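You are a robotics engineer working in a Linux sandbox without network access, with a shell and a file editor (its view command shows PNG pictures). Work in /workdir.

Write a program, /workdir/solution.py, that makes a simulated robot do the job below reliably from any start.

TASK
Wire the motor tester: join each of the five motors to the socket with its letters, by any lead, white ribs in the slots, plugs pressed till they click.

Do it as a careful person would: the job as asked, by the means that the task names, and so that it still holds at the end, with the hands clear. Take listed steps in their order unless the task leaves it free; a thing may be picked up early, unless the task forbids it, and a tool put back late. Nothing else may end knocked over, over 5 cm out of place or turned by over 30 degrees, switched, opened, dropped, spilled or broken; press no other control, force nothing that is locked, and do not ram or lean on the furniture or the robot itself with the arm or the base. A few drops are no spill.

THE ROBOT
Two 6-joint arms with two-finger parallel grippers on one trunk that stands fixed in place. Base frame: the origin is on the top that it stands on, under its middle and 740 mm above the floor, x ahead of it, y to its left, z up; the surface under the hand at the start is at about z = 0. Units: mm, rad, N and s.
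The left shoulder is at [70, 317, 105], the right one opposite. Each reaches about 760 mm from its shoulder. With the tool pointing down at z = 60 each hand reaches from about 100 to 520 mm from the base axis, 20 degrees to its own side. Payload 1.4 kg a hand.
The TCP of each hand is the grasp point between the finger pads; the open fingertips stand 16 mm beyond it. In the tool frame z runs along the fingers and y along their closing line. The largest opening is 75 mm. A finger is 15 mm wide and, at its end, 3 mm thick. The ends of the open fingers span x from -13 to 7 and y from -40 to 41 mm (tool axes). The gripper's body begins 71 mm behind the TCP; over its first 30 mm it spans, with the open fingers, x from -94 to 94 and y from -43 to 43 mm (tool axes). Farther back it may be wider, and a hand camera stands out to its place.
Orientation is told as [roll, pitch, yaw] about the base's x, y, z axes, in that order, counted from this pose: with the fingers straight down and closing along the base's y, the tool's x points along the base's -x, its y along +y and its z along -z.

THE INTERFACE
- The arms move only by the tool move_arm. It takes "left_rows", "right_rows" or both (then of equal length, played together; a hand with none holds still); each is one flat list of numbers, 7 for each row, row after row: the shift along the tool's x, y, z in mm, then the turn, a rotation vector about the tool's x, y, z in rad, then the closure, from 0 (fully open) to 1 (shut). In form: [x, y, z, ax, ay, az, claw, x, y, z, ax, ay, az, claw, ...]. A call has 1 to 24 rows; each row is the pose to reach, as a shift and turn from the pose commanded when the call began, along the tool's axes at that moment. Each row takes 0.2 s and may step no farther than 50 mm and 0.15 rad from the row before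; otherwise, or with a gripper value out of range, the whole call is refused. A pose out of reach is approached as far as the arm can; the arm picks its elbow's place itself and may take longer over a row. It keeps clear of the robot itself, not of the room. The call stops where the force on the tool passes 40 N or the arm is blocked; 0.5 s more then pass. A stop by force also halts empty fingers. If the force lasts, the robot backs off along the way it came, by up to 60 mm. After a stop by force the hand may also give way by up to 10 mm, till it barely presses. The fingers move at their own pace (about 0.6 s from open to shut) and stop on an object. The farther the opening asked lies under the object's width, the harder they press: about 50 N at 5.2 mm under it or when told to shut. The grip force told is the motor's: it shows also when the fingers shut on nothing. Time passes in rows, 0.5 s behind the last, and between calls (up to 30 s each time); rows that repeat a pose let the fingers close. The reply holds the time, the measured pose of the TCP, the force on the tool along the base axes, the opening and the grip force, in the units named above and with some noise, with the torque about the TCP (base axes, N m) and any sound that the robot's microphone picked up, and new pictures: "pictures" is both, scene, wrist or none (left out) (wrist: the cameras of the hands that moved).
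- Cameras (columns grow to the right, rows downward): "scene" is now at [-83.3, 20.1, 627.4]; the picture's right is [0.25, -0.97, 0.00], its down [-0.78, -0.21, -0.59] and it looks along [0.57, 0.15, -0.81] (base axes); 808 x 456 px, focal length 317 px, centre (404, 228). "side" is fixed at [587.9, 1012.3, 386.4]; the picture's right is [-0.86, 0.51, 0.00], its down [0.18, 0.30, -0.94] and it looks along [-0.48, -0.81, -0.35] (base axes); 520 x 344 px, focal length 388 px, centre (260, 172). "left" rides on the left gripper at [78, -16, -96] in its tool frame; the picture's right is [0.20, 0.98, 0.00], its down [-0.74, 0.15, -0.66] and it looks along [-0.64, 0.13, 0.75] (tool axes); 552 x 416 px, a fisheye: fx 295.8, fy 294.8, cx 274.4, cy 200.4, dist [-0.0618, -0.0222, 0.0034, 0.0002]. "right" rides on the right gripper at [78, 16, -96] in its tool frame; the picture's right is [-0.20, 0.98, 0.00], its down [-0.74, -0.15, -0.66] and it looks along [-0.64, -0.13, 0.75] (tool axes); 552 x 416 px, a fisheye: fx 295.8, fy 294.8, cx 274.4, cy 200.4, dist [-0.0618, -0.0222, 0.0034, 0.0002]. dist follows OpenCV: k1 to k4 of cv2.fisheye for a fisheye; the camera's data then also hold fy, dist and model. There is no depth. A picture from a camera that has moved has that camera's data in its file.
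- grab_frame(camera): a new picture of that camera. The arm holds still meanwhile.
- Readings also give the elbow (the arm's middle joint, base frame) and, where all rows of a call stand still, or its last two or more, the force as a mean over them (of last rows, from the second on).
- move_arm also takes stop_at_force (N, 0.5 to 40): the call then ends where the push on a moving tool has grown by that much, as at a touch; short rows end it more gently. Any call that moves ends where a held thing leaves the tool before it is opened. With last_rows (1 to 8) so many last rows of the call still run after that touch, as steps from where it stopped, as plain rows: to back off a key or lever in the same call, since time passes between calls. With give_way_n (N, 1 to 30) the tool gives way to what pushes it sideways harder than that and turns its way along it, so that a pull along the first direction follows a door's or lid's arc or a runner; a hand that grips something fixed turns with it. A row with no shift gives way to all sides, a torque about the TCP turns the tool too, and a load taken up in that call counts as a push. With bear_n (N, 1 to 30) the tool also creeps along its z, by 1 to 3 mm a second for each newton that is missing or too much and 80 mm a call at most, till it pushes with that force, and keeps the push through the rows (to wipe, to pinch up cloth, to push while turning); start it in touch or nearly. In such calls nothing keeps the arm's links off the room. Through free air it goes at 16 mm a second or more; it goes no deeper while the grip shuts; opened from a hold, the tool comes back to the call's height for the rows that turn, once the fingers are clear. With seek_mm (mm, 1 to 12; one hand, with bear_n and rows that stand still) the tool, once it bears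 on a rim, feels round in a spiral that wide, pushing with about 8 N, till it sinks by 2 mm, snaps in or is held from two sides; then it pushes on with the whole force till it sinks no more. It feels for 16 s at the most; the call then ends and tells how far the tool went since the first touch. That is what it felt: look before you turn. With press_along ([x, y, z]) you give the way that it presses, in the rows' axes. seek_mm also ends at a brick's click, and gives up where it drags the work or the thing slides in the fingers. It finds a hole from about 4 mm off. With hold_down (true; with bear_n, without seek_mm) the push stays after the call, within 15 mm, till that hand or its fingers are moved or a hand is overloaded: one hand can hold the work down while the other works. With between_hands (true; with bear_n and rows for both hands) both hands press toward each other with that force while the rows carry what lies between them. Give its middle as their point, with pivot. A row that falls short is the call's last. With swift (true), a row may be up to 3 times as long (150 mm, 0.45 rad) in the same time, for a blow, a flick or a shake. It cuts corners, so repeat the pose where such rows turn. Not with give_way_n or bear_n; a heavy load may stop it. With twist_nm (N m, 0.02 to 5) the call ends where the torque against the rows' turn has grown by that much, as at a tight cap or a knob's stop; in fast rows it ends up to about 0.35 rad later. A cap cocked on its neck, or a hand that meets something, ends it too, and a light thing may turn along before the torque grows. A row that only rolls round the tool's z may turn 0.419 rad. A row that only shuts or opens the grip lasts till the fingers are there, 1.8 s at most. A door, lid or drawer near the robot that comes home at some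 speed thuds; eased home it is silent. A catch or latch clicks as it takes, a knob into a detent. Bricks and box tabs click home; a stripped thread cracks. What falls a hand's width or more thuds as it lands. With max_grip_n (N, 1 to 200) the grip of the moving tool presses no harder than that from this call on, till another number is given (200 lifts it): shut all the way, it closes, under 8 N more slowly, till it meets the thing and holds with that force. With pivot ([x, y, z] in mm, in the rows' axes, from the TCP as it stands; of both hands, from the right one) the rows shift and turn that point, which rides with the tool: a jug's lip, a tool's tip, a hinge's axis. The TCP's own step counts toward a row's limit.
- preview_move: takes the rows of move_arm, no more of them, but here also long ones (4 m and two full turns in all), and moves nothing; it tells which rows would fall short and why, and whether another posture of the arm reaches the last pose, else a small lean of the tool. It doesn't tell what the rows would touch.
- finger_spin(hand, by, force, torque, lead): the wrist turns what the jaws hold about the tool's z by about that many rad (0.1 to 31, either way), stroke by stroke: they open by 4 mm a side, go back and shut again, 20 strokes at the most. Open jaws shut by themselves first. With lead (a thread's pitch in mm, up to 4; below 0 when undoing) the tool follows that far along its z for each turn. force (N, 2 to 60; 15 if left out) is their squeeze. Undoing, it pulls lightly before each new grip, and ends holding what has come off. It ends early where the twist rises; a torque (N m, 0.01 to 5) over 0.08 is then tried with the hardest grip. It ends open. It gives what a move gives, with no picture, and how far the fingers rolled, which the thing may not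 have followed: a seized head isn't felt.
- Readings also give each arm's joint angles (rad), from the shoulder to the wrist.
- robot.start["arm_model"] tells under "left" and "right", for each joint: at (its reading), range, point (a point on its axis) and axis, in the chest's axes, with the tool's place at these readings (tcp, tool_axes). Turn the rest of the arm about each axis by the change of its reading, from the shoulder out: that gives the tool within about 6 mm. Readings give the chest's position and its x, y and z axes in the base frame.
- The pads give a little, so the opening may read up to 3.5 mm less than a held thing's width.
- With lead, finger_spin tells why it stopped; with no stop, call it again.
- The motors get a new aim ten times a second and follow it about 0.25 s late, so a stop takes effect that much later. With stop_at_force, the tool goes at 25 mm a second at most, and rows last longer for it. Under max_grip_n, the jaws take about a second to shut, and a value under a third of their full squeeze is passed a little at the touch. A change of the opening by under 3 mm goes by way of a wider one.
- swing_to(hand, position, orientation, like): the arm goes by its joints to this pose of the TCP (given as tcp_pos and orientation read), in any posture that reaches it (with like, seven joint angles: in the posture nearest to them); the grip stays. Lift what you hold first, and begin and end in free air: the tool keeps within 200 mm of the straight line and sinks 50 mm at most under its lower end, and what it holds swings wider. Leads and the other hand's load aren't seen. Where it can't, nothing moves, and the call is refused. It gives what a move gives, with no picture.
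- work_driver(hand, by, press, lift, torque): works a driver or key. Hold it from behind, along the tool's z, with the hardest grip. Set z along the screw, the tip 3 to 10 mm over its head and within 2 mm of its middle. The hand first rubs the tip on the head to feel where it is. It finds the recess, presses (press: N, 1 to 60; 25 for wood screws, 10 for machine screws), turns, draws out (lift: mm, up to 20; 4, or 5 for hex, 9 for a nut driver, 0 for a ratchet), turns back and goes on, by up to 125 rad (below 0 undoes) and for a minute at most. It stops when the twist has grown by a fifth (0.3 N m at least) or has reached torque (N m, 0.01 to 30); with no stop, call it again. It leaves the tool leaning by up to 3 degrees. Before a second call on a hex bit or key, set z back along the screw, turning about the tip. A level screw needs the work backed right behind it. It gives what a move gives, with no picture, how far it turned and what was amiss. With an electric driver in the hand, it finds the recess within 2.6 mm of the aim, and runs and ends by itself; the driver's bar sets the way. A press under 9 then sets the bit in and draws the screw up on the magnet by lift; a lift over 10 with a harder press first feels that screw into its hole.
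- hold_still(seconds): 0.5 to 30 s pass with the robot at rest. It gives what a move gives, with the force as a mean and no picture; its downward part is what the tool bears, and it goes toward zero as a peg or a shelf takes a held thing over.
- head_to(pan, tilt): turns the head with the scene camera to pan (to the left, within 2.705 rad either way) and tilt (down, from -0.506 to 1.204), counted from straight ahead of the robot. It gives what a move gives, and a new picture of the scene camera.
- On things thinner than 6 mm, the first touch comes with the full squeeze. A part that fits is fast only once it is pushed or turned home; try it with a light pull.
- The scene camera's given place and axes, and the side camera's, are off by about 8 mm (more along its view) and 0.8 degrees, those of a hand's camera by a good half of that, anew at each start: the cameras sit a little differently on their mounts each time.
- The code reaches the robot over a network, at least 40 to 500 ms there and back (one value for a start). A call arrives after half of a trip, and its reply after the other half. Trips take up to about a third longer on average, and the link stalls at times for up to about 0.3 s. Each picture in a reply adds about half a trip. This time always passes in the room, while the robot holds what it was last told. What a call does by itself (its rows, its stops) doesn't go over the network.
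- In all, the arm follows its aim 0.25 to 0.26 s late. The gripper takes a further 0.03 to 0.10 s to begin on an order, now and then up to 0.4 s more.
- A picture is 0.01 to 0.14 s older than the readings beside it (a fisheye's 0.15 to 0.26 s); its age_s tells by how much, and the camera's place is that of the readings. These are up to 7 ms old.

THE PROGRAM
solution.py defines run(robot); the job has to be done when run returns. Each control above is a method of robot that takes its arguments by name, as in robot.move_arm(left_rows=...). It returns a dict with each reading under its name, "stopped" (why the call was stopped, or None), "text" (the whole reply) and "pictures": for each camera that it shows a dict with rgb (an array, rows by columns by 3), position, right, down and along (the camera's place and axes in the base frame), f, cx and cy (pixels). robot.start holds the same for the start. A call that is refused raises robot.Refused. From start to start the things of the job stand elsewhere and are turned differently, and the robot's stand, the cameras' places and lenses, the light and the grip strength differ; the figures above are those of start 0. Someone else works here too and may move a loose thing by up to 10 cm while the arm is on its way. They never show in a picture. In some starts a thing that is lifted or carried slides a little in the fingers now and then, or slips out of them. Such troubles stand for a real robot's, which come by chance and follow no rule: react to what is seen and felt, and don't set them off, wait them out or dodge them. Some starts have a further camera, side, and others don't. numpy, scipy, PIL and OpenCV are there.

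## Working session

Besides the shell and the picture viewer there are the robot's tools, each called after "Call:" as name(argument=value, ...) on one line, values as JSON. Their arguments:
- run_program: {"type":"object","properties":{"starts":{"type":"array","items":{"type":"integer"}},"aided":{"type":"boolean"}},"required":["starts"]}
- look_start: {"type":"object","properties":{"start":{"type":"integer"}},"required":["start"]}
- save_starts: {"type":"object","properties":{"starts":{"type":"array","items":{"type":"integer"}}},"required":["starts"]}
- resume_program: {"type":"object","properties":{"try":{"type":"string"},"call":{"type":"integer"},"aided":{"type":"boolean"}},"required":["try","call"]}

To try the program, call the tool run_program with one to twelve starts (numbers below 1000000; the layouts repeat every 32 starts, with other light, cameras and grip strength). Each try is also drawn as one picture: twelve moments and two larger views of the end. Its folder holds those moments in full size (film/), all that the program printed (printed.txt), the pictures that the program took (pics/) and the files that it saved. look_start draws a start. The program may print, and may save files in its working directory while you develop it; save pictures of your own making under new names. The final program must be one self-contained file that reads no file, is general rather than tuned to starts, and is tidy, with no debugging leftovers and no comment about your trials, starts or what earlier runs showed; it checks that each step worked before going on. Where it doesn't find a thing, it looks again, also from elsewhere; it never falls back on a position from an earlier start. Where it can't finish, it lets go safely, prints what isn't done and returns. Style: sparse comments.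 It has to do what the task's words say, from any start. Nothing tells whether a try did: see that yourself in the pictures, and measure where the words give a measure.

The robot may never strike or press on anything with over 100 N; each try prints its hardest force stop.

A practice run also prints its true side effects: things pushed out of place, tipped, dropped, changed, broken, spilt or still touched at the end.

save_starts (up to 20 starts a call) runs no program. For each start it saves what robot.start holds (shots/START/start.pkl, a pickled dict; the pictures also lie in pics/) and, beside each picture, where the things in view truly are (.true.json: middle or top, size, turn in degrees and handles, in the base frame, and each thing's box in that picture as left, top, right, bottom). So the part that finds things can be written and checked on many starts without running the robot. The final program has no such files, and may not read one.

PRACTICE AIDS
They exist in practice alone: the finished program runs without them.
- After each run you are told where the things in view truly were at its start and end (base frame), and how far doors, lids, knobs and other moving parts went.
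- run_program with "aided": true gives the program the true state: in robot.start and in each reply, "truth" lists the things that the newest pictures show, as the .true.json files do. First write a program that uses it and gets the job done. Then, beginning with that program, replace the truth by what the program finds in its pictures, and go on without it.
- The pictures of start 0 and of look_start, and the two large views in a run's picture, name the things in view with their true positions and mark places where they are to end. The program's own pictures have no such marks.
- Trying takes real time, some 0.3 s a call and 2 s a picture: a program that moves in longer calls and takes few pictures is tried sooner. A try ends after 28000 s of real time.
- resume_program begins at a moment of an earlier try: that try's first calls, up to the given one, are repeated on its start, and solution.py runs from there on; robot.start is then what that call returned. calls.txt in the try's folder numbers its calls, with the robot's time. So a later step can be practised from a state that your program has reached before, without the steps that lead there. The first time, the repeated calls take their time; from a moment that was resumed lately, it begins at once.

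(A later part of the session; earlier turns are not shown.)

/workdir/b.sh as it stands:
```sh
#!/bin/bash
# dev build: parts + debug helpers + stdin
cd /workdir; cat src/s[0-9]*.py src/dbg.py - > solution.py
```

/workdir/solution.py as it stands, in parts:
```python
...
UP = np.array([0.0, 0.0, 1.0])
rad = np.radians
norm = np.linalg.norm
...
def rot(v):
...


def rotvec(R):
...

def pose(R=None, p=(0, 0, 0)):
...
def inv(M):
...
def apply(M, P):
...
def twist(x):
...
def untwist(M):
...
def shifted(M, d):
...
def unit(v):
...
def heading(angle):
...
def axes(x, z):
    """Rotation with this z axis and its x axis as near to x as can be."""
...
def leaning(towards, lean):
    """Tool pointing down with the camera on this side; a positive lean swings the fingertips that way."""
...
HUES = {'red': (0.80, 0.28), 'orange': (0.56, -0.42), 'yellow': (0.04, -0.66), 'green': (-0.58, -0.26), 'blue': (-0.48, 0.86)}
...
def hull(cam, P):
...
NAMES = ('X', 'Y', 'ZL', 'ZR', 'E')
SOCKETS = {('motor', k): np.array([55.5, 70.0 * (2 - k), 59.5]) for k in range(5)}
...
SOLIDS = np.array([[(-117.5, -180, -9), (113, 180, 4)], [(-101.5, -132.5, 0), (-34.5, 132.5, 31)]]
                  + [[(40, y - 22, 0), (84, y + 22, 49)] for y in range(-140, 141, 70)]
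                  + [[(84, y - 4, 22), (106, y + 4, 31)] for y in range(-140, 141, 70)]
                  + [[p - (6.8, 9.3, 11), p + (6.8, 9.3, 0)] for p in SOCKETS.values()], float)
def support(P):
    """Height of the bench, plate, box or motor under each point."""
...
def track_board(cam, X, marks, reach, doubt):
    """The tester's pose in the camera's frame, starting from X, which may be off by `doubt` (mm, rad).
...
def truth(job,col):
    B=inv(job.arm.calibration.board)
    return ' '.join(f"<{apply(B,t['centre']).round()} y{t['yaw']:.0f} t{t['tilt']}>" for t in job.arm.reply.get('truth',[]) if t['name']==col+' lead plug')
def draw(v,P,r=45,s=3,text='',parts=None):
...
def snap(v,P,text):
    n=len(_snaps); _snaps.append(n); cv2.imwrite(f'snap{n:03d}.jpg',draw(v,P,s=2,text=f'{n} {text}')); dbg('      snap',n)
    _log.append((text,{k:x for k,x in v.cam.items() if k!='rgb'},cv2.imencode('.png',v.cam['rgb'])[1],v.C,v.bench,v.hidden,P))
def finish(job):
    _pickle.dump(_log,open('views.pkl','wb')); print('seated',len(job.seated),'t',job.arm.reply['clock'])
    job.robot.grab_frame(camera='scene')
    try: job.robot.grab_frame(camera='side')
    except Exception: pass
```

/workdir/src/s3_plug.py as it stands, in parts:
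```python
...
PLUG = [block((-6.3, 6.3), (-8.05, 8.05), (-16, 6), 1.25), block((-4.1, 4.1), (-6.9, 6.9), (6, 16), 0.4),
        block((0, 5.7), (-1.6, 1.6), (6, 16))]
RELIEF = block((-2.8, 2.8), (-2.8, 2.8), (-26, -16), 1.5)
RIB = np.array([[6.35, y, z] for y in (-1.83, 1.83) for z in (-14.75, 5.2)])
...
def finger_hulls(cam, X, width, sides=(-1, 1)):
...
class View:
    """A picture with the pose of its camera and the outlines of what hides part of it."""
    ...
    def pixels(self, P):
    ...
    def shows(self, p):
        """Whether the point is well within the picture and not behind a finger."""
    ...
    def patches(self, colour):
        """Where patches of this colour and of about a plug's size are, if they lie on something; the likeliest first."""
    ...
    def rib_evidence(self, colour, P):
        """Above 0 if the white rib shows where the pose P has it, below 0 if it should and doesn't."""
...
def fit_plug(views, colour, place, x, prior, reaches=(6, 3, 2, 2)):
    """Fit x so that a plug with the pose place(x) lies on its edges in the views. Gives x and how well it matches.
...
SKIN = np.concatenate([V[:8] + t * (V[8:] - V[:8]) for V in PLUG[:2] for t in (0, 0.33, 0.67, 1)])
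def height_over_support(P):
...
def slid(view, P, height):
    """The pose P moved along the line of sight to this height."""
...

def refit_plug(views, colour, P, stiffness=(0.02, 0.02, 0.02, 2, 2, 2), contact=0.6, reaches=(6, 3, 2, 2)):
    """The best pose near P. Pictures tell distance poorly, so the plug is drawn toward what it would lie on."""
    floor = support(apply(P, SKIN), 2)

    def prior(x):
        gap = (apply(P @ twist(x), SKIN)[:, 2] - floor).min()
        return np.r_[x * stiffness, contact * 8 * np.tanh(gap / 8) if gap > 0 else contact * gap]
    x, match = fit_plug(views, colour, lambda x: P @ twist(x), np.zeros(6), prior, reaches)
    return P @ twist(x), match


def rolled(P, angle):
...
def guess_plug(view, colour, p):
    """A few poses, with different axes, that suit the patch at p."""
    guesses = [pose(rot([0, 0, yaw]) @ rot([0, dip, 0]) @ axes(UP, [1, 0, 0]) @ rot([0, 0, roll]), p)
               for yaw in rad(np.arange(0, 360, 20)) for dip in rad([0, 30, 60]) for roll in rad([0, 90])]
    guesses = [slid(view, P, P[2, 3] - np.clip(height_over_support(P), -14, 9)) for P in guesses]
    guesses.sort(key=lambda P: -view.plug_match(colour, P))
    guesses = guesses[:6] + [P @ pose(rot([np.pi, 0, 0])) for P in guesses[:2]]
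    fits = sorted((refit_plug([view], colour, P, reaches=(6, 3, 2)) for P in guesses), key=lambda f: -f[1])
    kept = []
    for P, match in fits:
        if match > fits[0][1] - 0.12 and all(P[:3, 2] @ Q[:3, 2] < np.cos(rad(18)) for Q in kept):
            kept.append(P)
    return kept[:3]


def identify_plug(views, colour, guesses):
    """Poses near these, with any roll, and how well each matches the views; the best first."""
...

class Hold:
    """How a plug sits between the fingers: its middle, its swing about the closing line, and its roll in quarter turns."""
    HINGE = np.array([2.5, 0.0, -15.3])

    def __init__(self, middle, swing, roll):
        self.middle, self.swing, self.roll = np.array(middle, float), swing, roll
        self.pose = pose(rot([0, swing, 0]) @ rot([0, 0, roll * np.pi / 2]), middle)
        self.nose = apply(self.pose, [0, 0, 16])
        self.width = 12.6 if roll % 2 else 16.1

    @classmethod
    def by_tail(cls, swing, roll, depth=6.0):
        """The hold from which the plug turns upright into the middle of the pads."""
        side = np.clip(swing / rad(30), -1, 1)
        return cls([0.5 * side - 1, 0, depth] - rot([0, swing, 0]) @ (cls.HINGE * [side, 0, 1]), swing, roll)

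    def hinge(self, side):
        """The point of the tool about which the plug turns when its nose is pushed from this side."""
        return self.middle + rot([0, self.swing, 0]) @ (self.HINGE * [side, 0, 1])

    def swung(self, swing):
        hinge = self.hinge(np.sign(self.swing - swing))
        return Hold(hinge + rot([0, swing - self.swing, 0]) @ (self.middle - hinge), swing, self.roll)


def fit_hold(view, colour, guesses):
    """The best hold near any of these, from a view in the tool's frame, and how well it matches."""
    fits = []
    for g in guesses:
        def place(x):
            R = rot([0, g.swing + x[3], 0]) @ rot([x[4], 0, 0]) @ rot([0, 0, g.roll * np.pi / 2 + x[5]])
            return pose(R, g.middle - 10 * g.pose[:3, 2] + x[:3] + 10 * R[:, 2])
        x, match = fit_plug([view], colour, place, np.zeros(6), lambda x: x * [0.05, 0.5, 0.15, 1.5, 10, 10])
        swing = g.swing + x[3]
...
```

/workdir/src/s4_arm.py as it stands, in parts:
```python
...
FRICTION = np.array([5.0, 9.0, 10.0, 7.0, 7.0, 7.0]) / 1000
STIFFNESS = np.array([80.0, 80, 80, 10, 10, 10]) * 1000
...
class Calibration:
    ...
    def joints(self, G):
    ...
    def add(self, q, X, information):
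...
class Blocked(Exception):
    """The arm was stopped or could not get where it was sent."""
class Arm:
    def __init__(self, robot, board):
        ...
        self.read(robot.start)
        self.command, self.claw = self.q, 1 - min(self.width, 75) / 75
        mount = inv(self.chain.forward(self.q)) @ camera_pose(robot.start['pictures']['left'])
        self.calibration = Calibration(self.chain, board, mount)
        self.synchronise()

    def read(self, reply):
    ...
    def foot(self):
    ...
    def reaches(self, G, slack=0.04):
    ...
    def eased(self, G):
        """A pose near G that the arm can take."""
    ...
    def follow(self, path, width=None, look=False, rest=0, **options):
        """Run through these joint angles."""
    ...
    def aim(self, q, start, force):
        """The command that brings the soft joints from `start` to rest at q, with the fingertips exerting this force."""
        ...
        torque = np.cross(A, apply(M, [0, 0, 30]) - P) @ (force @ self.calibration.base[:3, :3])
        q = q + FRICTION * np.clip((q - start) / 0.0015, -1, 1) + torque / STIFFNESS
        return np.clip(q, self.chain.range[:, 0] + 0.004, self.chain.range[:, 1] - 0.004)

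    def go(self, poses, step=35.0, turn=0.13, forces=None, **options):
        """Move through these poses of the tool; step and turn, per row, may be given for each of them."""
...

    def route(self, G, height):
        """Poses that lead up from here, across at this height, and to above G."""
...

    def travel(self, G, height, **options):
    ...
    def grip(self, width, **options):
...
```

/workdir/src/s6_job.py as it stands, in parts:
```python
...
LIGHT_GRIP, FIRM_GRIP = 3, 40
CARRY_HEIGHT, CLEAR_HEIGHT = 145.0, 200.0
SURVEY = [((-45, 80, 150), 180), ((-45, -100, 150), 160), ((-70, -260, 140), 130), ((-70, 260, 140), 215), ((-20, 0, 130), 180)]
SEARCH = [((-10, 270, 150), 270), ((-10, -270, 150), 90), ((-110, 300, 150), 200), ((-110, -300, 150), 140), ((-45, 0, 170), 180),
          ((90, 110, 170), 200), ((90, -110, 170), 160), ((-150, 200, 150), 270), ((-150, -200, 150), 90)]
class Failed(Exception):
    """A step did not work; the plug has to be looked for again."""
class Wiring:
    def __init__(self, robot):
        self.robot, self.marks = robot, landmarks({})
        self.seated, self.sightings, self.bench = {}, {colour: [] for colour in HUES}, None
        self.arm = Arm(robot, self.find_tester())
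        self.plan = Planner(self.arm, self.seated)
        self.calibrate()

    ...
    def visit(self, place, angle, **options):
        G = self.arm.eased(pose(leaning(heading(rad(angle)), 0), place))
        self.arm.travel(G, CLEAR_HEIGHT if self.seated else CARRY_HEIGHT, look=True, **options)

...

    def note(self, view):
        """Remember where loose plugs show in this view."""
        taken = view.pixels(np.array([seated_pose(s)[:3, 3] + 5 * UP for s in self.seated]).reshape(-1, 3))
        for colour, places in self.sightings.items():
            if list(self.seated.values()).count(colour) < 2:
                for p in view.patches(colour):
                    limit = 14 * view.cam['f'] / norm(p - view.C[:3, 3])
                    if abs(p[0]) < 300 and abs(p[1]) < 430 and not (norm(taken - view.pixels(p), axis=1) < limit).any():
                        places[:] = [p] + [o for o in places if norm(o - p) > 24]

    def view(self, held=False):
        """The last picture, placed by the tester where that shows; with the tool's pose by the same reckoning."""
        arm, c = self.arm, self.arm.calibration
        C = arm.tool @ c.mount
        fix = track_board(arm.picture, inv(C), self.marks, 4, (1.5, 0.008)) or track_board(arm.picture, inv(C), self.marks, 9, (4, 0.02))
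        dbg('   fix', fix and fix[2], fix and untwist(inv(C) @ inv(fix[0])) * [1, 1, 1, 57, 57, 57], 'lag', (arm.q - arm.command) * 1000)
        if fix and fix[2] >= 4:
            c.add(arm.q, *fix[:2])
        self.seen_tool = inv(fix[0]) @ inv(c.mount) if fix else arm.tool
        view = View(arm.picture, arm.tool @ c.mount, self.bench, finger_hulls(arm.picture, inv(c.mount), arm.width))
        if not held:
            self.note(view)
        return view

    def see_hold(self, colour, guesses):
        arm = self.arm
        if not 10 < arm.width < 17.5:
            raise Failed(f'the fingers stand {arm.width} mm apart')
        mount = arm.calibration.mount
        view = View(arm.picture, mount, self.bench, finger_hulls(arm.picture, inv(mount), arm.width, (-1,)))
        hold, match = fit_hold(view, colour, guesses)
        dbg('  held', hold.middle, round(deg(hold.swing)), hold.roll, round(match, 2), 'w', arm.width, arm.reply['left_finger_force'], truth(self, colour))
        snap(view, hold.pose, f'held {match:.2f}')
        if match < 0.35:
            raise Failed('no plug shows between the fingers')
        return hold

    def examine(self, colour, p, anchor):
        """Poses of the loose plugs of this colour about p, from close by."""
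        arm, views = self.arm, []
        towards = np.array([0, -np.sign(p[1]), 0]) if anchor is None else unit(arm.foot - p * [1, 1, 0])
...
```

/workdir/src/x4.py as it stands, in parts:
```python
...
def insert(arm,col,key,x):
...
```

View /workdir/v/a.png

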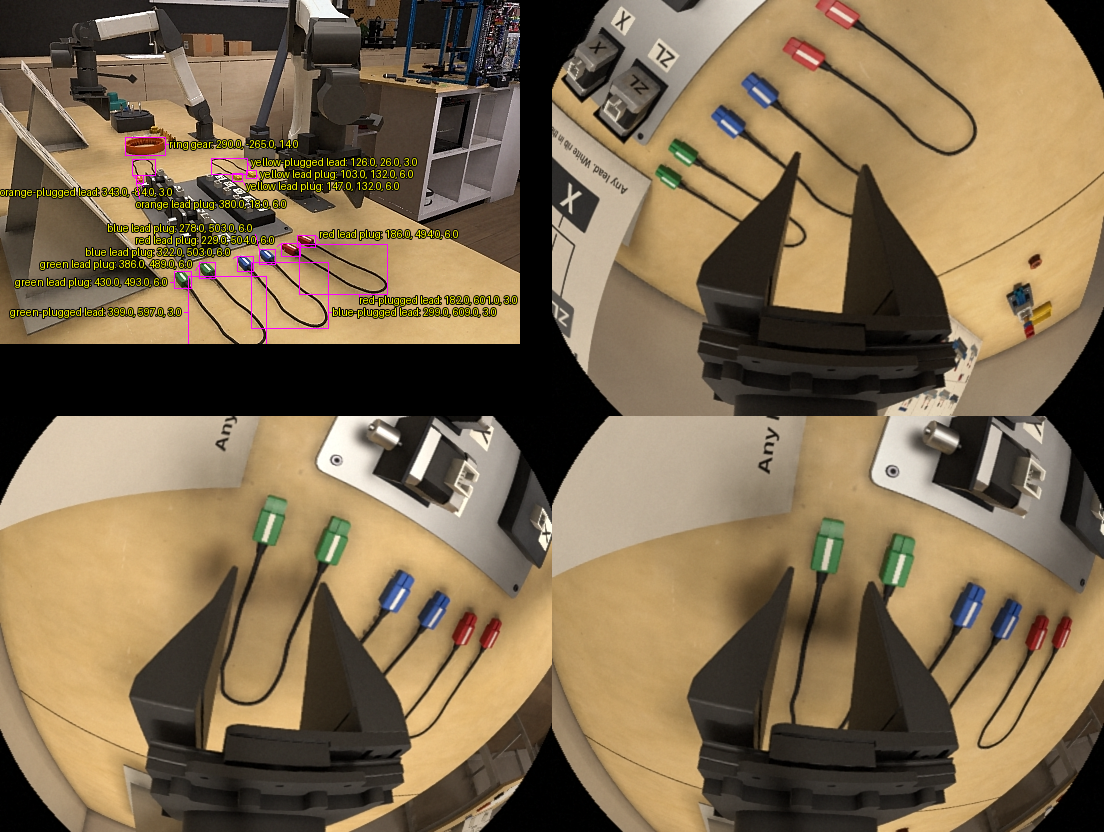

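```bash
cd /workdir
python - <<'E'
import re
s=open('src/s4_arm.py').read()
s=s.replace("""        self.command, self.claw = self.q, 1 - min(self.width, 75) / 75
""","""        self.command, self.claw = self.q, 1 - min(self.width, 75) / 75
        self.lag = np.array([-FRICTION, FRICTION])
""")
s=s.replace("""        q = q + FRICTION * np.clip((q - start) / 0.0015, -1, 1) + torque / STIFFNESS
""","""        rising = np.clip((q - start) / 0.003 + 0.5, 0, 1)
        q = q + (1 - rising) * self.lag[0] + rising * self.lag[1] + torque / STIFFNESS
""")
a=s.index("    def go(self, poses"); b=s.index("    def route(")
s=s[:a]+'''    def go(self, poses, step=35.0, turn=0.13, forces=None, free=True, **options):
        """Move through these poses of the tool; step and turn, per row, may be given for each of them.

        A move that ends in free air tells how far each joint trails its command.
        """
        path, last, n, ways = [self.command], self.q, len(poses), np.zeros(6)
        for G, force, s, t in zip(poses, np.zeros((n, 3)) if forces is None else forces, *np.broadcast_arrays(step, turn, range(n))[:2]):
            q = self.calibration.joints(G)
            if q is None:
                raise Blocked('out of reach')
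            path += self.between(path[-1], self.aim(q, last, force), s, t)
            last, ways = q, q - last
        self.follow(path[1:], **options)
        dbg('    go', 'q', (self.q * 1000).round(), 'way', (ways * 1000).round(), 'lag', ((self.command - self.q) * 1000).round(1), 'err', (self.tool - poses[-1])[:3, 3], 'F' * (forces is not None))
        if free and forces is None:
            for k, sign in enumerate((-1, 1)):
                lag = sign * np.clip(sign * (self.command - self.q), 0.3 * FRICTION, 4 * FRICTION)
                self.lag[k] = np.where(sign * ways > 0.002, lag, self.lag[k])

    def settle(self, G, tolerance):
        for _ in range(2):
            if norm(apply(self.tool, [0, 0, 12]) - apply(G, [0, 0, 12])) > tolerance:
                self.go([G], step=5)

'''+s[b:]
open('src/s4_arm.py','w').write(s)

s=open('src/s3_plug.py').read()
s=s.replace('''def refit_plug(views, colour, P, stiffness=(0.02, 0.02, 0.02, 2, 2, 2), contact=0.6, reaches=(6, 3, 2, 2)):
    """The best pose near P. Pictures tell distance poorly, so the plug is drawn toward what it would lie on."""
    floor = support(apply(P, SKIN), 2)
''','''def refit_plug(views, colour, P, stiffness=(0.02, 0.02, 0.02, 2, 2, 2), contact=0.6, reaches=(6, 3, 2, 2), afloat=0.0):
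    """The best pose near P. Pictures tell distance poorly, so the plug is drawn toward what it would lie on."""
    floor = support(apply(P, SKIN), 2) + afloat
''')
s=s.replace("def by_tail(cls, swing, roll, depth=6.0):","def by_tail(cls, swing, roll, depth=4.0):")
s=s.replace("lambda x: x * [0.05, 0.5, 0.15, 1.5, 10, 10])","lambda x: x * [0.05, 1.5, 2.0, 3, 10, 10])")
s=s.replace("place(x):\n            R = rot([0, g.swing + x[3], 0]) @ rot([x[4], 0, 0]) @ rot([0, 0, g.roll * np.pi / 2 + x[5]])\n            return pose(R, g.middle - 10 * g.pose[:3, 2] + x[:3] + 10 * R[:, 2])",
"place(x):\n            R = rot([0, g.swing + x[3], 0]) @ rot([x[4], 0, 0]) @ rot([0, 0, g.roll * np.pi / 2 + x[5]])\n            return pose(R, (g.middle - 12 * g.pose[:3, 2]) * [1, 0, 1] + x[:3] + 12 * R[:, 2])")
open('src/s3_plug.py','w').write(s)
E
cat > src/s5_plan.py <<'E'
# ---------------------------------------------------------------- planning
SOCKET_AXES = axes(np.array([-1.0, 0, 0]), -UP)
WALLS = ([(np.array([x, side * 132.5, 30]), np.array([0, -side, 0.0]), 0.0) for side in (1, -1) for x in (-88, -68, -47)]
         + [(np.array([63, side * 161.3, 52]), np.array([0, -side, 0.0]), 0.0) for side in (1, -1)]
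         + [(np.array([x, y, 30]), np.array([n, 0, 0.0]), cost) for x, n, cost in ((-34, -1, 0.8), (-101, 1, 0.2))
            for y in (-122, -75, -25, 25, 75, 122)])
LEAD_REACH = 270.0


def fingertips(width):
    """Points on the fingers' last 18 mm."""
    return np.array([[x, side * (width / 2 + y), z] for side in (-1, 1)
                     for z, back, thick in ((16, -4.6, 2.8), (7, -13, 4.4), (-2, -21, 5.9))
                     for x in np.linspace(6.5, back, 3) for y in (0, thick)])


def hand(width):
    """Points on the rest of the hand and its camera."""
    heel = [(-30, -10, 9), (-36, -17, 11), (-43, -25, 14), (-50, -30, 16), (-56, -35, 18), (-66, -39, 20), (-75, -43, 21), (-94, -49, 24)]
    front = [(x, z, thick) for x in (6.5, -15) for z, thick in ((-11, 9), (-21, 13), (-33, 17), (-49, 24))]
    fingers = [[x, side * (width / 2 + y), z] for side in (-1, 1) for x, z, thick in heel + front for y in (0, thick / 2, thick)]
    body = [[x, y, z] for x in (-94, -68, -42, -16, 8) for y in (-43, -20, 0, 20, 43) for z in (-71, -110, -190)]
    camera = [[x, y, z] for x in (40, 72, 96) for y in (-29, -5) for z in (-94, -120)]
    return np.array(fingers + body + camera, float)


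def seated_pose(socket, depth=10.0):
    return pose(SOCKET_AXES, SOCKETS[socket] + (16 - depth) * UP)


class Planner:
    def __init__(self, arm, seated):
        self.arm, self.seated = arm, seated

    def clearance(self, P, more=()):
        """Least distance of these points from the tester, the seated plugs, the arm's foot and the mast."""
        plugs = [[SOCKETS[s] - (w, w + 1.7, 0), SOCKETS[s] + (w, w + 1.7, top)] for s in self.seated for w, top in ((6.3, 22), (2.5, 36))]
        solids = np.array([*SOLIDS, *plugs, *more])
        d = np.maximum(solids[:, 0] - P[:, None], P[:, None] - solids[:, 1])
        gaps = [(norm(np.maximum(d, 0), axis=-1) + np.minimum(d.max(-1), 0)).min(), P[:, 2].min()]
        mast = self.arm.calibration.base[:3, 3]
        for centre, radius, top in ((self.arm.foot, 45, 130), (mast, 54, 55), (mast, 34, 600)):
            gaps.append(np.maximum(norm(P[:, :2] - centre[:2], axis=1) - radius, P[:, 2] - top).min())
        return min(gaps)

    def crowding(self, G, width):
        """0 where the hand has ample room, over 1 where it would touch something."""
        P = apply(G, hand(width))
        sign = np.minimum(P[:, 0] - 140 - 0.55 * P[:, 2], 310 - np.abs(P[:, 1])).max()
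        return max(0, 1.1 - self.clearance(P) / 12) + np.clip(sign / 60, 0, 0.5)

    def headroom(self, G, hold):
        """The least height at which a held plug can be carried to above G, over the leads that are already in."""
        ends = [np.array([SOCKETS[s] for s in self.seated if self.seated[s] == c]) for c in HUES]
        arches = [[e.min(0) - (10, 10, 40), e.max(0) + (10, 10, 45)] for e in ends if len(e) == 2]
        points = np.r_[apply(hold.pose, np.concatenate(PLUG[:2])), fingertips(16), hand(16)]
        for height in (50, 70, 90, 110, 130):
            route = self.arm.route(G, height)
            between = [a @ twist(untwist(inv(a) @ b) * t) for a, b in zip(route, route[1:]) for t in np.linspace(0, 1, 9)]
            if all(self.clearance(apply(M, points), arches) > 12 for M in between):
                return height
        return 160

    def swings(self, socket, roll):
        """The swings at which a plug held with this roll can be pressed into the socket."""
        good = []
        for swing in rad(np.arange(-24, 25, 4)):
            hold = Hold.by_tail(swing, roll, 8)
            poses = [seated_pose(socket, d) @ inv(hold.pose) for d in (-15, 10, 28)]
            if all(self.arm.reaches(G) for G in poses) and self.crowding(poses[1], 24) < 0.8:
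                good.append(swing)
        return good

    def pivot_path(self, hold, goal, point, inward, lean):
        """Tool poses that turn the plug to the swing `goal` with its nose against the wall under this point."""
        side = np.sign(hold.swing - goal)
        first = -side * lean if abs(hold.swing - goal) > rad(35) else -goal
        slant, hinge = side * (hold.swing + first), hold.hinge(side)
        poses = []
        for t in np.linspace(1, 0, max(0, int(slant / rad(8))) + 2):
            angle = slant * t
            rise = 20 - np.clip(hinge[2], 2, 10) - 31 * (1 - np.cos(angle)) + np.sin(angle) * (4 - 6 * np.cos(angle))
            R = leaning(side * inward, first + (-goal - first) * np.clip(1 - 3 * t, 0, 1))
            back = 31.3 * np.sin(angle) + (hold.width < 14) * 1.8 + 3.5 * np.cos(angle)
            poses.append(pose(R, point - back * inward + rise * UP - R @ hinge))
        return poses, slant

    def pivot(self, hold, goal, start, socket, anchor):
        """The best wall to turn the plug against: (cost, tool poses, direction of the push), or None."""
        options = []
        for point, inward, cost in WALLS:
            if anchor is not None and norm((point - anchor)[:2]) > LEAD_REACH:
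                continue
            detour = norm((point - start)[:2]) + 0.5 * norm((point - SOCKETS[socket])[:2])
            for lean in rad([20, 10, 0] if abs(hold.swing - goal) > rad(35) else [0]):
                poses, slant = self.pivot_path(hold, goal, point, inward, lean)
                options.append((cost + detour / 300 + 2.5 * max(0, slant - rad(50)), poses, inward))
        best = None
        for cost, poses, inward in sorted(options, key=lambda o: o[0]):
            if best and cost > best[0]:
                break
            keys = [shifted(poses[0], -7 * inward), poses[-2], shifted(poses[-1], 14 * inward)]
            if all(self.arm.reaches(G, 0.03) for G in keys):
                crowding = max(self.crowding(G, 16) for G in (poses[0], poses[-2], shifted(poses[-1], 4 * inward)))
                if crowding < 1 and (not best or cost + crowding < best[0]):
                    best = cost + crowding, poses, inward
        return best

    def grasp_pose(self, P, swing, roll):
        """(tool pose, hold, cost) for a plug with the pose P, or None."""
        closing = P[:3, :3] @ rot([0, 0, -roll * np.pi / 2])[:, 1]
        for turn in rad([0, 8, -8, 16, -16, 24, -24, 32, -32]):
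            if abs((rot(P[:3, 2] * turn) @ closing)[2]) < 0.22:
                break
        else:
            return None
        hold = Hold.by_tail(swing, roll)
        G = P @ pose(rot([0, 0, turn])) @ inv(hold.pose)
        if -G[2, 2] < np.cos(rad(27)):
            return None
        tips = apply(G, np.r_[fingertips(24), fingertips(16)])
        for lift in np.arange(max(0, 0.5 - tips[:, 2].min()), 9, 0.5):
            if self.clearance(tips + lift * UP) > 0.4:
                G = shifted(G, lift * UP)
                return G, Hold(apply(inv(G), P[:3, 3]), swing, roll), abs(turn) + max(0, lift - 4.5) / 4
        return None

    def grasps(self, P):
        """(cost, tool pose, hold) of every way to take the plug."""
        found = []
        for roll in range(4):
            for swing in rad(np.arange(-110, 111, 5)):
                grasp = self.grasp_pose(P, swing, roll)
                if grasp is None:
                    continue
                G, hold, cost = grasp
                crowding = self.crowding(G, 26)
                if crowding < 1 and self.arm.reaches(G, 0.05) and self.arm.reaches(shifted(G, 30 * UP), 0.02):
                    steep = max(0, np.arccos(-G[2, 2]) - rad(21))
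                    found.append((cost + crowding + 0.8 * abs(swing) + 3 * steep + 0.1 * (roll % 2), G, hold))
        return sorted(found, key=lambda g: g[0])

    def choose(self, P, socket, anchor):
        """(cost, hold, whether the plug can then be plugged in) of the best grasp, or None."""
        grasps, swings, best, tried = self.grasps(P), {}, None, set()
        for cost, G, hold in grasps:
            if hold.roll not in swings:
                swings[hold.roll] = self.swings(socket, hold.roll)
            if not swings[hold.roll] or hold.roll in tried:
                continue
            tried.add(hold.roll)
            if not fits(hold.swing, swings[hold.roll]):
                pivot = self.pivot(hold, middle_swing(swings[hold.roll]), P[:3, 3], socket, anchor)
                if pivot is None:
                    continue
                cost += 0.5 * pivot[0] + 0.3 * (hold.swing < 0)
            cost += 0.1 * max(0, 5 - len(swings[hold.roll]))
            if best is None or cost < best[0]:
                best = cost, hold, True
        return best or (grasps and (grasps[0][0] + 5, grasps[0][2], False)) or None

    def lookout(self, p, towards):
        """A tool pose from which the camera sees the point p aslant, from the side `towards` as nearly as may be."""
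        options, points = [], np.r_[fingertips(70), hand(70)]
        for h in map(heading, rad(np.arange(0, 360, 15))):
            for height, back in ((70, 40), (100, 50), (70, 0), (100, -20), (130, -20)):
                G = self.arm.eased(pose(leaning(h, 0), p + height * UP + back * h))
                if self.arm.reaches(G, 0.02) and self.clearance(apply(G, points)) > 20:
                    camera = G @ self.arm.calibration.mount
                    sight = camera[:3, 3] - p
                    blocked = max(0, 6 - self.clearance(p + np.linspace(0.08, 0.6, 14)[:, None] * sight))
                    off = np.arccos(unit(apply(inv(camera), p)) @ [0, -0.2, 0.98])
                    options.append((norm(sight) / 80 + blocked / 3 + 3 * max(0, off - 0.25) - 3 * unit(sight) @ towards, G))
                    if not blocked:
                        break
        return min(options, key=lambda o: o[0])[1] if options else None

    def resting_place(self, hold, anchor, avoid):
        """A tool pose that lays the held plug down across the line to the arm's foot, where it can be taken from either side."""
        here, side, options = self.arm.tool, np.sign(hold.swing) or 1, []
        lean = side * np.clip(np.pi / 2 - abs(hold.swing), rad(-20), rad(22))
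        for x in range(-160, 101, 20):
            for y in range(-320, 321, 20):
                p = np.array([x, y, 0.0])
                span = 200 if anchor is None else norm((p - anchor)[:2])
                if span > LEAD_REACH or abs(y) < 205 and x > -140 and abs(x) > 10:
                    continue
                inward = np.arctan2(*(self.arm.foot - p)[1::-1])
                for turn in rad([-103, 103]):
                    h = heading(inward + turn)
                    natural = here[:3, 0] * side if anchor is None else unit((p - anchor) * [1, 1, 0])
                    near = min([norm((p - o)[:2]) for o in avoid] + [60])
                    cost = (norm((p - here[:3, 3])[:2]) / 200 - side * h @ natural + max(0, 190 - span) / 60
                            + (60 - near) / 15 + 0.7 * (abs(y) < 205) + 1.0 * (abs(y) < 205 and x > -140))
                    options.append((cost, p, h))
        for _, p, h in sorted(options, key=lambda o: o[0])[:150]:
            R = leaning(h, lean)
            G = pose(R, p - R @ hold.middle)
            P = apply(G, np.r_[fingertips(24), apply(hold.pose, np.concatenate(PLUG))])
            G = shifted(G, UP * (0.5 - (P[:, 2] - support(P)).min()))
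            if G[2, 3] < 55 and self.arm.reaches(G) and self.crowding(G, 26) < 0.3:
                return G
        return None


def fits(swing, swings):
    return min(abs(swing - s) for s in swings) < rad(5)


def middle_swing(swings):
    """The swing nearest to straight that leaves some room to both sides."""
    low, high = min(swings) + rad(6), max(swings) - rad(6)
    return np.clip(0, low, high) if low < high else (low + high) / 2

E
python - <<'E'
s=open('/workdir/src/s6_job.py').read()
a=s.index("    def note(self, view):")
head=s[:a]
head=head.replace("CARRY_HEIGHT, CLEAR_HEIGHT = 145.0, 200.0","CLEAR_HEIGHT = 190.0")
head=head.replace("self.arm.travel(G, CLEAR_HEIGHT if self.seated else CARRY_HEIGHT, look=True, **options)","self.arm.travel(G, CLEAR_HEIGHT if self.seated else 145, look=True, **options)")
head=head.replace("        self.seated, self.sightings, self.bench = {}, {colour: [] for colour in HUES}, None\n","        self.seated, self.sightings, self.bench = {}, {colour: [] for colour in HUES}, None\n        self.laid = []\n")
body='''    def note(self, view):
        """Remember where loose plugs show in this view, and forget the places that it shows empty."""
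        eye = view.C[:3, 3]
        taken = view.pixels(np.array([seated_pose(s)[:3, 3] + 5 * UP for s in self.seated]).reshape(-1, 3))
        for colour, places in self.sightings.items():
            if list(self.seated.values()).count(colour) == 2:
                places.clear()
                continue
            found = [p for p in view.patches(colour) if abs(p[0]) < 300 and abs(p[1]) < 440 and p[1] > self.arm.foot[1] - 490
                     and not (norm(taken - view.pixels(p), axis=1) < 14 * view.cam['f'] / norm(p - eye)).any()]
            kept = [o for o in places if all(norm(o - p) > 24 for p in found) and not (view.shows(o) and norm(o - eye) < 330)]
            places[:] = found + kept

    def view(self, held=False):
        """The last picture, placed by the tester where that shows; with the tool's pose by the same reckoning."""
        arm, c = self.arm, self.arm.calibration
        C = arm.tool @ c.mount
        fix = track_board(arm.picture, inv(C), self.marks, 4, (1.5, 0.008)) or track_board(arm.picture, inv(C), self.marks, 9, (4, 0.02))
        dbg('   fix', fix and fix[2], fix and untwist(inv(C) @ inv(fix[0])) * [1, 1, 1, 57, 57, 57], 'call', ncall())
        if fix and fix[2] >= 4:
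            c.add(arm.q, *fix[:2])
        self.seen_tool = inv(fix[0]) @ inv(c.mount) if fix else arm.tool
        view = View(arm.picture, arm.tool @ c.mount, self.bench, finger_hulls(arm.picture, inv(c.mount), arm.width))
        if not held:
            self.note(view)
        return view

    def see_hold(self, colour, guesses):
        arm = self.arm
        if not 10 < arm.width < 17.5:
            raise Failed(f'the fingers stand {arm.width} mm apart')
        mount = arm.calibration.mount
        view = View(arm.picture, mount, self.bench, finger_hulls(arm.picture, inv(mount), arm.width, (-1,)))
        hold, match = fit_hold(view, colour, guesses)
        other = fit_hold(view, colour, [Hold(hold.middle, hold.swing, (hold.roll + 2) % 4)])[1]  # dbg
        dbg('  held', hold.middle, round(deg(hold.swing)), hold.roll, round(match, 2), f'({other:.2f})', 'w', arm.width, arm.reply['left_finger_force'], truth(self, colour))
        snap(view, hold.pose, f'held {match:.2f}', self, colour)
        if match < 0.35:
            raise Failed('no plug shows between the fingers')
        return hold

    def examine(self, colour, p):
        """(pose, views) of the loose plugs of this colour about p, from close by and from more sides till the rib shows."""
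        arm, views, guesses = self.arm, [], []
        towards = first = unit(arm.foot - p * [1, 1, 0])
        for look in range(3):
            G = self.plan.lookout(p, towards)
            if G is None:
                break
            near = norm((G - arm.tool)[:2, 3]) < 60 or not self.seated or min(abs(G[1, 3]), abs(arm.tool[1, 3])) > 170 and look
            arm.travel(G, max(G[2, 3] + 30, 120) if near else CLEAR_HEIGHT, width=70, look=True)
            self.sightings[colour] = [o for o in self.sightings[colour] if norm(o - p) > 30]
            before = list(self.sightings[colour])
            view = self.view()
            spots = [o for o in self.sightings[colour] if not any(o is b for b in before) and norm(o - p) < (45 if views else 110)]
            spots = sorted(spots, key=lambda o: norm(o - p))[:1 if views else 2]
            if not spots and not views:
                break
            views = [view] + views if spots else views
            found = [identify_plug(views, colour, guess_plug(view, colour, o) + guesses) for o in spots]
            for f in found:  # dbg
                P, m = f[0]  # dbg
                dbg('  plug', P[:3, 3], 'nose', P[:3, 2], 'rib', P[:3, 0], round(m, 2), [round(v.rib_evidence(colour, P), 2) for v in views], truth(self, colour)); snap(view, P, f'plug{look} {m:.2f}', self, colour)
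            sure = [(f[0][0], views) for f in found if plain_to_see(views, colour, f)]
            if sure:
                return sure
            if found:
                P, match = found[0][0]
                p, guesses = P[:3, 3], distinct_axes(found[0])
            if match < 0.35:
                break
            if look == 2 and match > 0.5:
                return [(P, views)]
            towards = rot([0, 0, (-1) ** look * np.sign(first[1] or 1) * rad(80)]) @ first
        self.sightings[colour] = [o for o in self.sightings[colour] if norm(o - p) > 30]
        return []

    def find(self, colour, anchor):
        """Loose plugs of this colour: first where they were last seen, then anywhere."""
        centre = anchor if anchor is not None else np.mean(self.sightings[colour] or [np.zeros(3)], 0)
        for place in [None] + sorted(SEARCH, key=lambda s: norm((s[0] - centre)[:2])):
            if place:
                self.visit(*place, width=70)
                self.view()
            for _ in range(3):
                likely = [p for p in self.sightings[colour] if anchor is None or norm(p - anchor) < 380]
                found = likely and self.examine(colour, likely[0])
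                if found:
                    return found
        raise Failed(f'no loose {colour} plug is in sight')

    def rise(self, view, socket):
        """How far (mm) the plug in this socket stands above its seat, and how well it matches."""
        P, colour = seated_pose(socket), self.seated[socket]
        fits = [fit_plug([view], colour, lambda x: shifted(P, x + start * UP), np.zeros(3), lambda x: x * [4, 4, 0.05]) + (start,)
                for start in (0, 5)]
        x, match, start = max(fits, key=lambda f: f[1])
        dbg('  rise', socket, x + start * UP, round(match, 2), truth(self, colour)); snap(view, shifted(P, x + start * UP), f'seat {match:.2f}', self, colour)
        return x[2] + start, match

    # ---- handling
    def pick(self, colour, P, views, hold):
        """Take the plug lightly, looking again on the way down, for the hand may push its lead."""
        arm, gap = self.arm, height_over_support(P)
        afloat = gap if gap > 4 and len(views) > 1 else 0.0
        heights = [36, 12]
        for look in range(6):
            grasp = self.plan.grasp_pose(P, hold.swing, hold.roll)
            if grasp is None or not arm.reaches(grasp[0], 0.015):
                choice = min(self.plan.grasps(P), default=None,
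                             key=lambda g: g[0] + 9 * (g[2].roll != hold.roll) + 2 * abs(g[2].swing - hold.swing))
                if choice is None or choice[2].roll != hold.roll:
                    raise Failed('the plug has moved to where it cannot be taken this way')
                grasp = choice[1:]
            G, hold = grasp[:2]
            if not heights:
                break
            height = heights.pop(0)
            if look == 0:
                arm.travel(shifted(G, height * UP), max(G[2, 3] + height + 35, arm.tool[2, 3]), width=36, look=True)
            else:
                arm.go([shifted(G, height * UP)], step=10, width=28, look=True)
            view = self.view()
            starts = [P] + [slid(view, pose(P[:3, :3], o), P[2, 3]) for o in view.patches(colour) if norm(o - P[:3, 3]) < 25]
            Q, match = max((refit_plug([view], colour, S, (0.05, 0.05, 0.05, 10, 10, 14), 2.0, afloat=afloat) for S in starts),
                           key=lambda f: f[1])
            dbg('  near', Q[:3, 3], Q[:3, 2], Q[:3, 0], round(match, 2), 'gap', round(height_over_support(Q), 1), truth(self, colour))
            snap(view, Q, f'near {match:.2f}', self, colour)
            if match < 0.45:
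                raise Failed('the plug is not where it was')
            if not heights and look < 4 and norm(apply(Q, [0, 0, -14]) - apply(P, [0, 0, -14])) > 4:
                heights = [10]
            P = Q
        arm.go([G], step=5, width=26)
        arm.settle(G, 1.2)
        dbg('  down', (arm.tool - G)[:3, 3], hold.middle, arm.reply['left_contact_force'], truth(self, colour))
        G = arm.tool
        arm.grip(0, max_grip_n=LIGHT_GRIP)
        if arm.width > 17.5:
            dbg('  stalled', arm.width)
            arm.go([shifted(G, 1.2 * UP)], free=False)
            arm.grip(0)
        self.sightings[colour].insert(0, P[:3, 3])
        if not 10 < arm.width < 17.5:
            raise Failed(f'the fingers closed to {arm.width} mm')
        middle = apply(inv(G), P[:3, 3])
        arm.go([arm.eased(shifted(G, 35 * UP))], step=12, look=True)
        self.sightings[colour] = [o for o in self.sightings[colour] if norm(o - P[:3, 3]) > 24]
        roll = hold.roll
        if abs(arm.width + 0.3 - hold.width) > 1.8:
            turned = {(roll + k) % 4: rolled(P, k * np.pi / 2) for k in (-1, 1)}
            roll = max(turned, key=lambda r: sum(v.rib_evidence(colour, turned[r]) for v in views)
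                       + 0.5 * (G @ Hold(middle, hold.swing, r).pose)[:3, 0] @ P[:3, 0])
        return self.see_hold(colour, [Hold(middle + [d, 0, 0], hold.swing, roll) for d in (0, -3, 3)])

    def carry(self, G, hold, **options):
        self.arm.travel(G, self.plan.headroom(G, hold), **options)

    def stand_up(self, colour, hold, socket, anchor):
        """Turn the lightly held plug against a wall of the tester until it suits the socket."""
        arm, swings = self.arm, self.plan.swings(socket, hold.roll)
        for push in (3.0, 4.0, 5.5):
            if not swings or fits(hold.swing, swings):
                break
            goal = middle_swing(swings)
            pivot = self.plan.pivot(hold, goal, arm.tool[:3, 3], socket, anchor)
            if pivot is None:
                break
            _, poses, inward = pivot
            dbg('  pivot', round(pivot[0], 2), poses[0][:3, 3], inward, 'goal', round(deg(goal)), deg(np.array(swings))[[0, -1]])
            start = shifted(poses[0], -7 * inward)
            self.carry(start, hold)
            arm.settle(start, 2.5)
            arm.go([poses[0]] + poses, step=5, turn=0.08, forces=[0 * inward] + [push * inward] * len(poses), rest=1)
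            dbg('  wall', (arm.tool - poses[-1])[:3, 3], deg(rotvec(poses[-1][:3, :3].T @ arm.tool[:3, :3])), truth(self, colour))
            away = shifted(poses[-1], -7 * inward)
            arm.go([poses[-1], away, arm.eased(shifted(away, 35 * UP))], step=[8, 8, 20], look=True)
            turned = [hold.swung(goal + (hold.swing - goal) * t) for t in (-0.15, 0, 0.2, 0.5, 0.8)]
            hold = self.see_hold(colour, [Hold(h.middle + [d, 0, 0], h.swing, h.roll) for h in turned for d in (0, -4, 4)])
        return hold, swings

    def lay_down(self, colour, hold, anchor):
        arm = self.arm
        avoid = [p for c, places in self.sightings.items() if c != colour for p in places[:2]] + self.laid[-3:]
        G = self.plan.resting_place(hold, anchor, avoid)
        if G is None:
            raise Failed('no place to lay the plug')
        dbg('  lay', G[:3, 3], G[:3, 0])
        self.carry(shifted(G, 12 * UP), hold)
        arm.go([G], step=6, free=False)
        self.laid.append(apply(G, hold.middle))
        self.sightings[colour].insert(0, self.laid[-1])
        self.let_go()

    def let_go(self):
        arm = self.arm
        arm.grip(max(arm.width, 16) + 10, max_grip_n=FIRM_GRIP)
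        G = arm.tool
        back = unit(G[:3, 0] * [1, 1, 0]) * 30
        arm.go([shifted(G, 25 * UP), arm.eased(shifted(G, 60 * UP))], step=[12, 25])
        arm.go([arm.eased(shifted(G, 90 * UP + back))], width=70, look=True)
        return self.view()

    def press_in(self, colour, hold, socket, swings):
        """Bring the nose into the socket along the camera's line of sight, and press till it clicks."""
        arm, rim = self.arm, SOCKETS[socket]

        def tool_at(depth, sight=UP):
            swing = np.clip(hold.swing, min(swings), max(swings))
            R = SOCKET_AXES @ Hold(hold.middle, swing, hold.roll).pose[:3, :3].T
            return pose(R, rim - sight * depth / sight[2] - R @ hold.nose)

        def measure():
            self.view(held=True)
            guesses = [Hold(hold.middle + d, hold.swing + s, hold.roll)
                       for d, s in (([0, 0, 0], 0), ([4, 0, 0], 0.2), ([-4, 0, 0], -0.2), ([0, 0, 3], 0))]
            return self.see_hold(colour, guesses)
        sight = unit(tool_at(0)[:3, :3] @ (arm.calibration.mount[:3, 3] - hold.nose))
        arm.grip(0, max_grip_n=FIRM_GRIP)
        self.carry(tool_at(-18, sight), hold, look=True)
        for attempt in range(3):
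            hold = measure()
            if min(abs(hold.swing - s) for s in swings) > rad(10):
                raise Failed('the plug has turned in the fingers')
            for _ in range(3):
                arm.go([arm.tool @ inv(self.seen_tool) @ tool_at(-6, sight)], step=6, look=True)
                hold = measure()
                eye = (self.seen_tool @ arm.calibration.mount)[:3, 3]
                d = apply(self.seen_tool, hold.nose) - eye
                miss = eye + d * (rim[2] - eye[2]) / d[2] - rim
                dbg('  miss', miss, 'nose', eye + d - rim, 'sight', sight)
                if norm(miss) < 1.3:
                    break
            local, arm.sounds = arm.tool @ inv(self.seen_tool), arm.sounds.replace('snap', '')
            over = sight * [1, 1, 0] / -sight[2] * 2.5
            poses = [tool_at(0, sight), tool_at(5, sight), shifted(tool_at(6), over), tool_at(9), tool_at(10)]
            poses = [local @ G for G in poses]
            arm.go(poses, step=4, forces=np.outer([0, 1, 6, 11, 15], -UP), rest=1)
            if 'snap' not in arm.sounds:
                arm.go(poses[-1:], step=4, forces=[-21 * UP], rest=1)
            dbg('  pressed', arm.sounds, apply(inv(local) @ arm.tool, hold.nose) - rim, arm.reply['left_contact_force'], truth(self, colour))
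            if 'snap' in arm.sounds:
                self.seated[socket] = colour
                arm.go([arm.tool], forces=[-3 * UP], step=8)
                return self.rise(self.let_go(), socket)
            arm.go([arm.tool, local @ tool_at(-6), local @ tool_at(-16, sight)], step=8, look=True)
        raise Failed('the plug does not click')

    def choose(self, found, socket, anchor):
        """The easiest of these plugs. Of a lead's two, the one is taken that leaves the other on the outer side."""
        options = []
        for P, views in found:
            choice = self.plan.choose(P, socket, anchor)
            if choice:
                twisted = sum((Q - P)[:3, 3] @ P[:3, 1] * P[1, 3] < -2000 for Q, _ in found)
                options.append((choice[0] + 2.0 * twisted, *choice[1:], P, views))
        if not options:
            raise Failed('the plug is out of reach')
        return min(options, key=lambda o: o[0])

    def plug_in(self, colour, socket):
        """Seat a loose plug of this colour in the socket."""
        for attempt in range(ATTEMPTS):
            anchor = next((SOCKETS[s] for s, c in self.seated.items() if c == colour), None)
            hold = None
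            dbg('==', colour, socket, attempt, 't', self.arm.reply['clock'], 'call', ncall())
            try:
                cost, planned, usable, P, views = self.choose(self.find(colour, anchor), socket, anchor)
                dbg('  grasp', round(cost, 2), round(deg(planned.swing)), planned.roll, usable)
                hold = self.pick(colour, P, views, planned)
                if usable:
                    hold, swings = self.stand_up(colour, hold, socket, anchor)
                    if swings and fits(hold.swing, swings):
                        return self.press_in(colour, hold, socket, swings)
                self.lay_down(colour, hold, anchor)
            except (Failed, Blocked) as trouble:
                print(f'{self.names[socket]}, {colour} lead: {trouble}')
                dbg('  !!', trouble)
                if socket in self.seated:
                    return
                self.recover(colour, hold, anchor)
        raise Failed(f'the {colour} lead could not be plugged in at {self.names[socket]}')

    def recover(self, colour, hold, anchor):
        """Put down what is in the hand, and get clear."""
        try:
            if hold is not None and 10 < self.arm.width < 17.5:
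                self.arm.go([self.arm.eased(shifted(self.arm.tool, 25 * UP))], step=10)
                return self.lay_down(colour, hold, anchor)
        except (Failed, Blocked):
            pass
        try:
            self.let_go()
        except Blocked:
            pass

    def wire(self):
        pairs = sorted(([s for s in SOCKETS if self.names[s] == name] for name in NAMES), key=lambda pair: abs(SOCKETS[pair[1]][1]))
        places = {colour: np.median(seen[:4] or [np.zeros(3)], 0) for colour, seen in self.sightings.items()}
        cost = [[sum(norm(SOCKETS[s] - p) ** 2 for s in pair) + 2 * min(norm(SOCKETS[s] - p) ** 2 for s in pair)
                 for p in places.values()] for pair in pairs]
        colours = [list(places)[j] for j in linear_sum_assignment(cost)[1]]
        dbg({c: np.round(s).tolist() for c, s in self.sightings.items()}, colours, 'foot', self.arm.foot)
        for pair, colour in zip(pairs, colours):
            side = np.sign(places[colour][1])
            for socket in sorted(pair, key=lambda s: -side * SOCKETS[s][1]):
                try:
                    self.plug_in(colour, socket)
                except Failed as trouble:
                    print(trouble)
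                    break

    def park(self):
        self.arm.travel(self.arm.eased(pose(leaning([-1, -1], 0), (-40, 290, 240))), 240)


def run(robot):
    try:
        job = Wiring(robot)
    except (Failed, Blocked) as trouble:
        return print('Nothing is wired:', trouble)
    try:  # dbg
        job.wire()
    except TimeUp: pass  # dbg
    except Exception: import traceback; traceback.print_exc(); dbg(traceback.format_exc())  # dbg
    finish(job)  # dbg
'''
open('/workdir/src/s6_job.py','w').write(head.replace("CLEAR_HEIGHT = 190.0","CLEAR_HEIGHT = 190.0\nATTEMPTS = 3")+body)

s=open('/workdir/src/s3_plug.py').read()
s=s.replace('''    kept = []
    for P, match in fits:
        if match > fits[0][1] - 0.12 and all(P[:3, 2] @ Q[:3, 2] < np.cos(rad(18)) for Q in kept):
            kept.append(P)
    return kept[:3]
''','''    return distinct_axes(fits)


def distinct_axes(fits):
    kept = []
    for P, match in fits:
        if match > fits[0][1] - 0.12 and all(P[:3, 2] @ Q[:3, 2] < np.cos(rad(18)) for Q in kept):
            kept.append(P)
    return kept[:3]
''')
s=s.replace('''class Hold:''','''def plain_to_see(views, colour, fits):
    """Whether the best of these fits has its rib in sight and no rival."""
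    P, match = fits[0]
    rival = max([m for Q, m in fits if norm(rotvec(P[:3, :3].T @ Q[:3, :3])) > rad(40)], default=0)
    return match > max(0.7, rival + 0.04) and max(v.rib_evidence(colour, P) for v in views) > 0.2


class Hold:''')
open('/workdir/src/s3_plug.py','w').write(s)
E
cat > src/dbg.py <<'E'
import pickle as _pickle, time as _time
np.set_printoptions(suppress=True,precision=1,linewidth=250)
_log=[]; _snaps=[]; _n=[0]; CAP=1e9
class TimeUp(BaseException): pass
def dbg(*a):
    open('log.txt','a').write(' '.join(str(x) for x in a)+'\n')
def deg(x): return np.degrees(x)
def ncall(): return _n[0]
_read=Arm.read
def _read2(self,reply):
    _read(self,reply); _n[0]+=reply is not self.robot.start
    if reply.get('heard'): dbg('  HEARD',reply['heard'],'call',_n[0])
    if reply['clock']>CAP and self.width>40: raise TimeUp()
Arm.read=_read2
def truths(job,col):
    B=inv(job.arm.calibration.board)
    return [(apply(B,t['centre']),t['yaw'],t['tilt']) for t in job.arm.reply.get('truth',[]) if t['name']==col+' lead plug']
def truth(job,col):
    return ' '.join(f"<{c.round()} y{y:.0f} t{t}>" for c,y,t in truths(job,col))
def draw(v,P,r=45,s=3,text='',parts=None):
    m=v.pixels(P[:3,3]).round().astype(int); im=cv2.copyMakeBorder(np.ascontiguousarray(v.cam['rgb'][...,::-1]),r,r,r,r,0); m=np.clip(m,0,np.array(v.cam['rgb'].shape[1::-1])-1)
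    t=cv2.resize(im[m[1]:m[1]+2*r,m[0]:m[0]+2*r],None,fx=s,fy=s,interpolation=cv2.INTER_CUBIC); X=v.X@P; t=(255*(t/255.)**.75).astype(np.uint8)
    for V in parts or PLUG+[RELIEF]+[RIB]*int(-X[:3,0]@X[:3,3]>0):
        h=hull(v.cam,apply(X,V)); cv2.polylines(t,[np.int32(((h[1]-m+r+.5)*s-.5)*16)],True,(0,255,255),1,cv2.LINE_AA,4)
    cv2.putText(t,text,(3,14),0,.45,(255,255,255),1); return t
def snap(v,P,text,job,col):
    n=len(_snaps); _snaps.append(n); cv2.imwrite(f'snap{n:03d}.jpg',draw(v,P,s=2,text=f'{n} {text}')); dbg('      snap',n)
    d=dict(n=n,text=text,cam={k:x for k,x in v.cam.items() if k!='rgb'},call=_n[0],C=v.C,bench=v.bench,hidden=v.hidden,P=P,colour=col,truth=truths(job,col),
           tool=job.arm.tool,seen=getattr(job,'seen_tool',None),width=job.arm.width,seated=dict(job.seated),mount=job.arm.calibration.mount,clock=job.arm.reply['clock'])
    _pickle.dump(d,open('views.pkl','ab'))
def finish(job):
    print('seated',len(job.seated),'t',job.arm.reply['clock']); dbg('END seated',len(job.seated),'t',job.arm.reply['clock'])
    job.robot.grab_frame(camera='scene')
    try: job.robot.grab_frame(camera='side')
    except Exception: pass
E
echo "CAP=420" | ./b.sh; python -m pyflakes solution.py 2>/dev/null | head; cat t10.py; head -12 runs/023_start0/calls.txt | cut -c1-200
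```

```text
from dev import *
for k in range(int(sys.argv[1]),32,2):
    arm,pl,B=fake(k); t=time.time(); o=[]
    for (c,cen),P in sorted(true_plugs(k,B).items(),key=lambda a:a[0]):
        r=pl.choose(P,('motor',2),None); lk=pl.lookout(P[:3,3],np.array([0,-np.sign(P[1,3]),0]))
        if r is None or r[0]>1.6 or lk is None: o.append(f"{c}{cen[:2]}:{r and (round(float(r[0]),1),round(deg(r[1].swing)),r[1].roll,r[2])}{'NOLOOK' if lk is None else ''}")
    sw=[]
    for s in SOCKETS:
        a=[pl.swings(s,r) for r in range(4)]
        sw.append(''.join(str(r) for r in range(4) if a[r])+(f"[{deg(min(a[0])):.0f},{deg(max(a[0])):.0f}]" if a[0] and (len(a[0])<9) else ''))
    print(k,B[:2,3].round(),' '.join(sw),o,round(time.time()-t))
1 1.2 s swing_to
2 4.3 s move_arm
3 7.2 s move_arm
4 10.0 s move_arm
5 15.6 s move_arm
6 19.1 s move_arm
7 25.6 s move_arm
8 29.6 s move_arm
9 31.7 s move_arm
10 33.2 s move_arm
11 35.2 s move_arm
12 36.9 s move_arm
```

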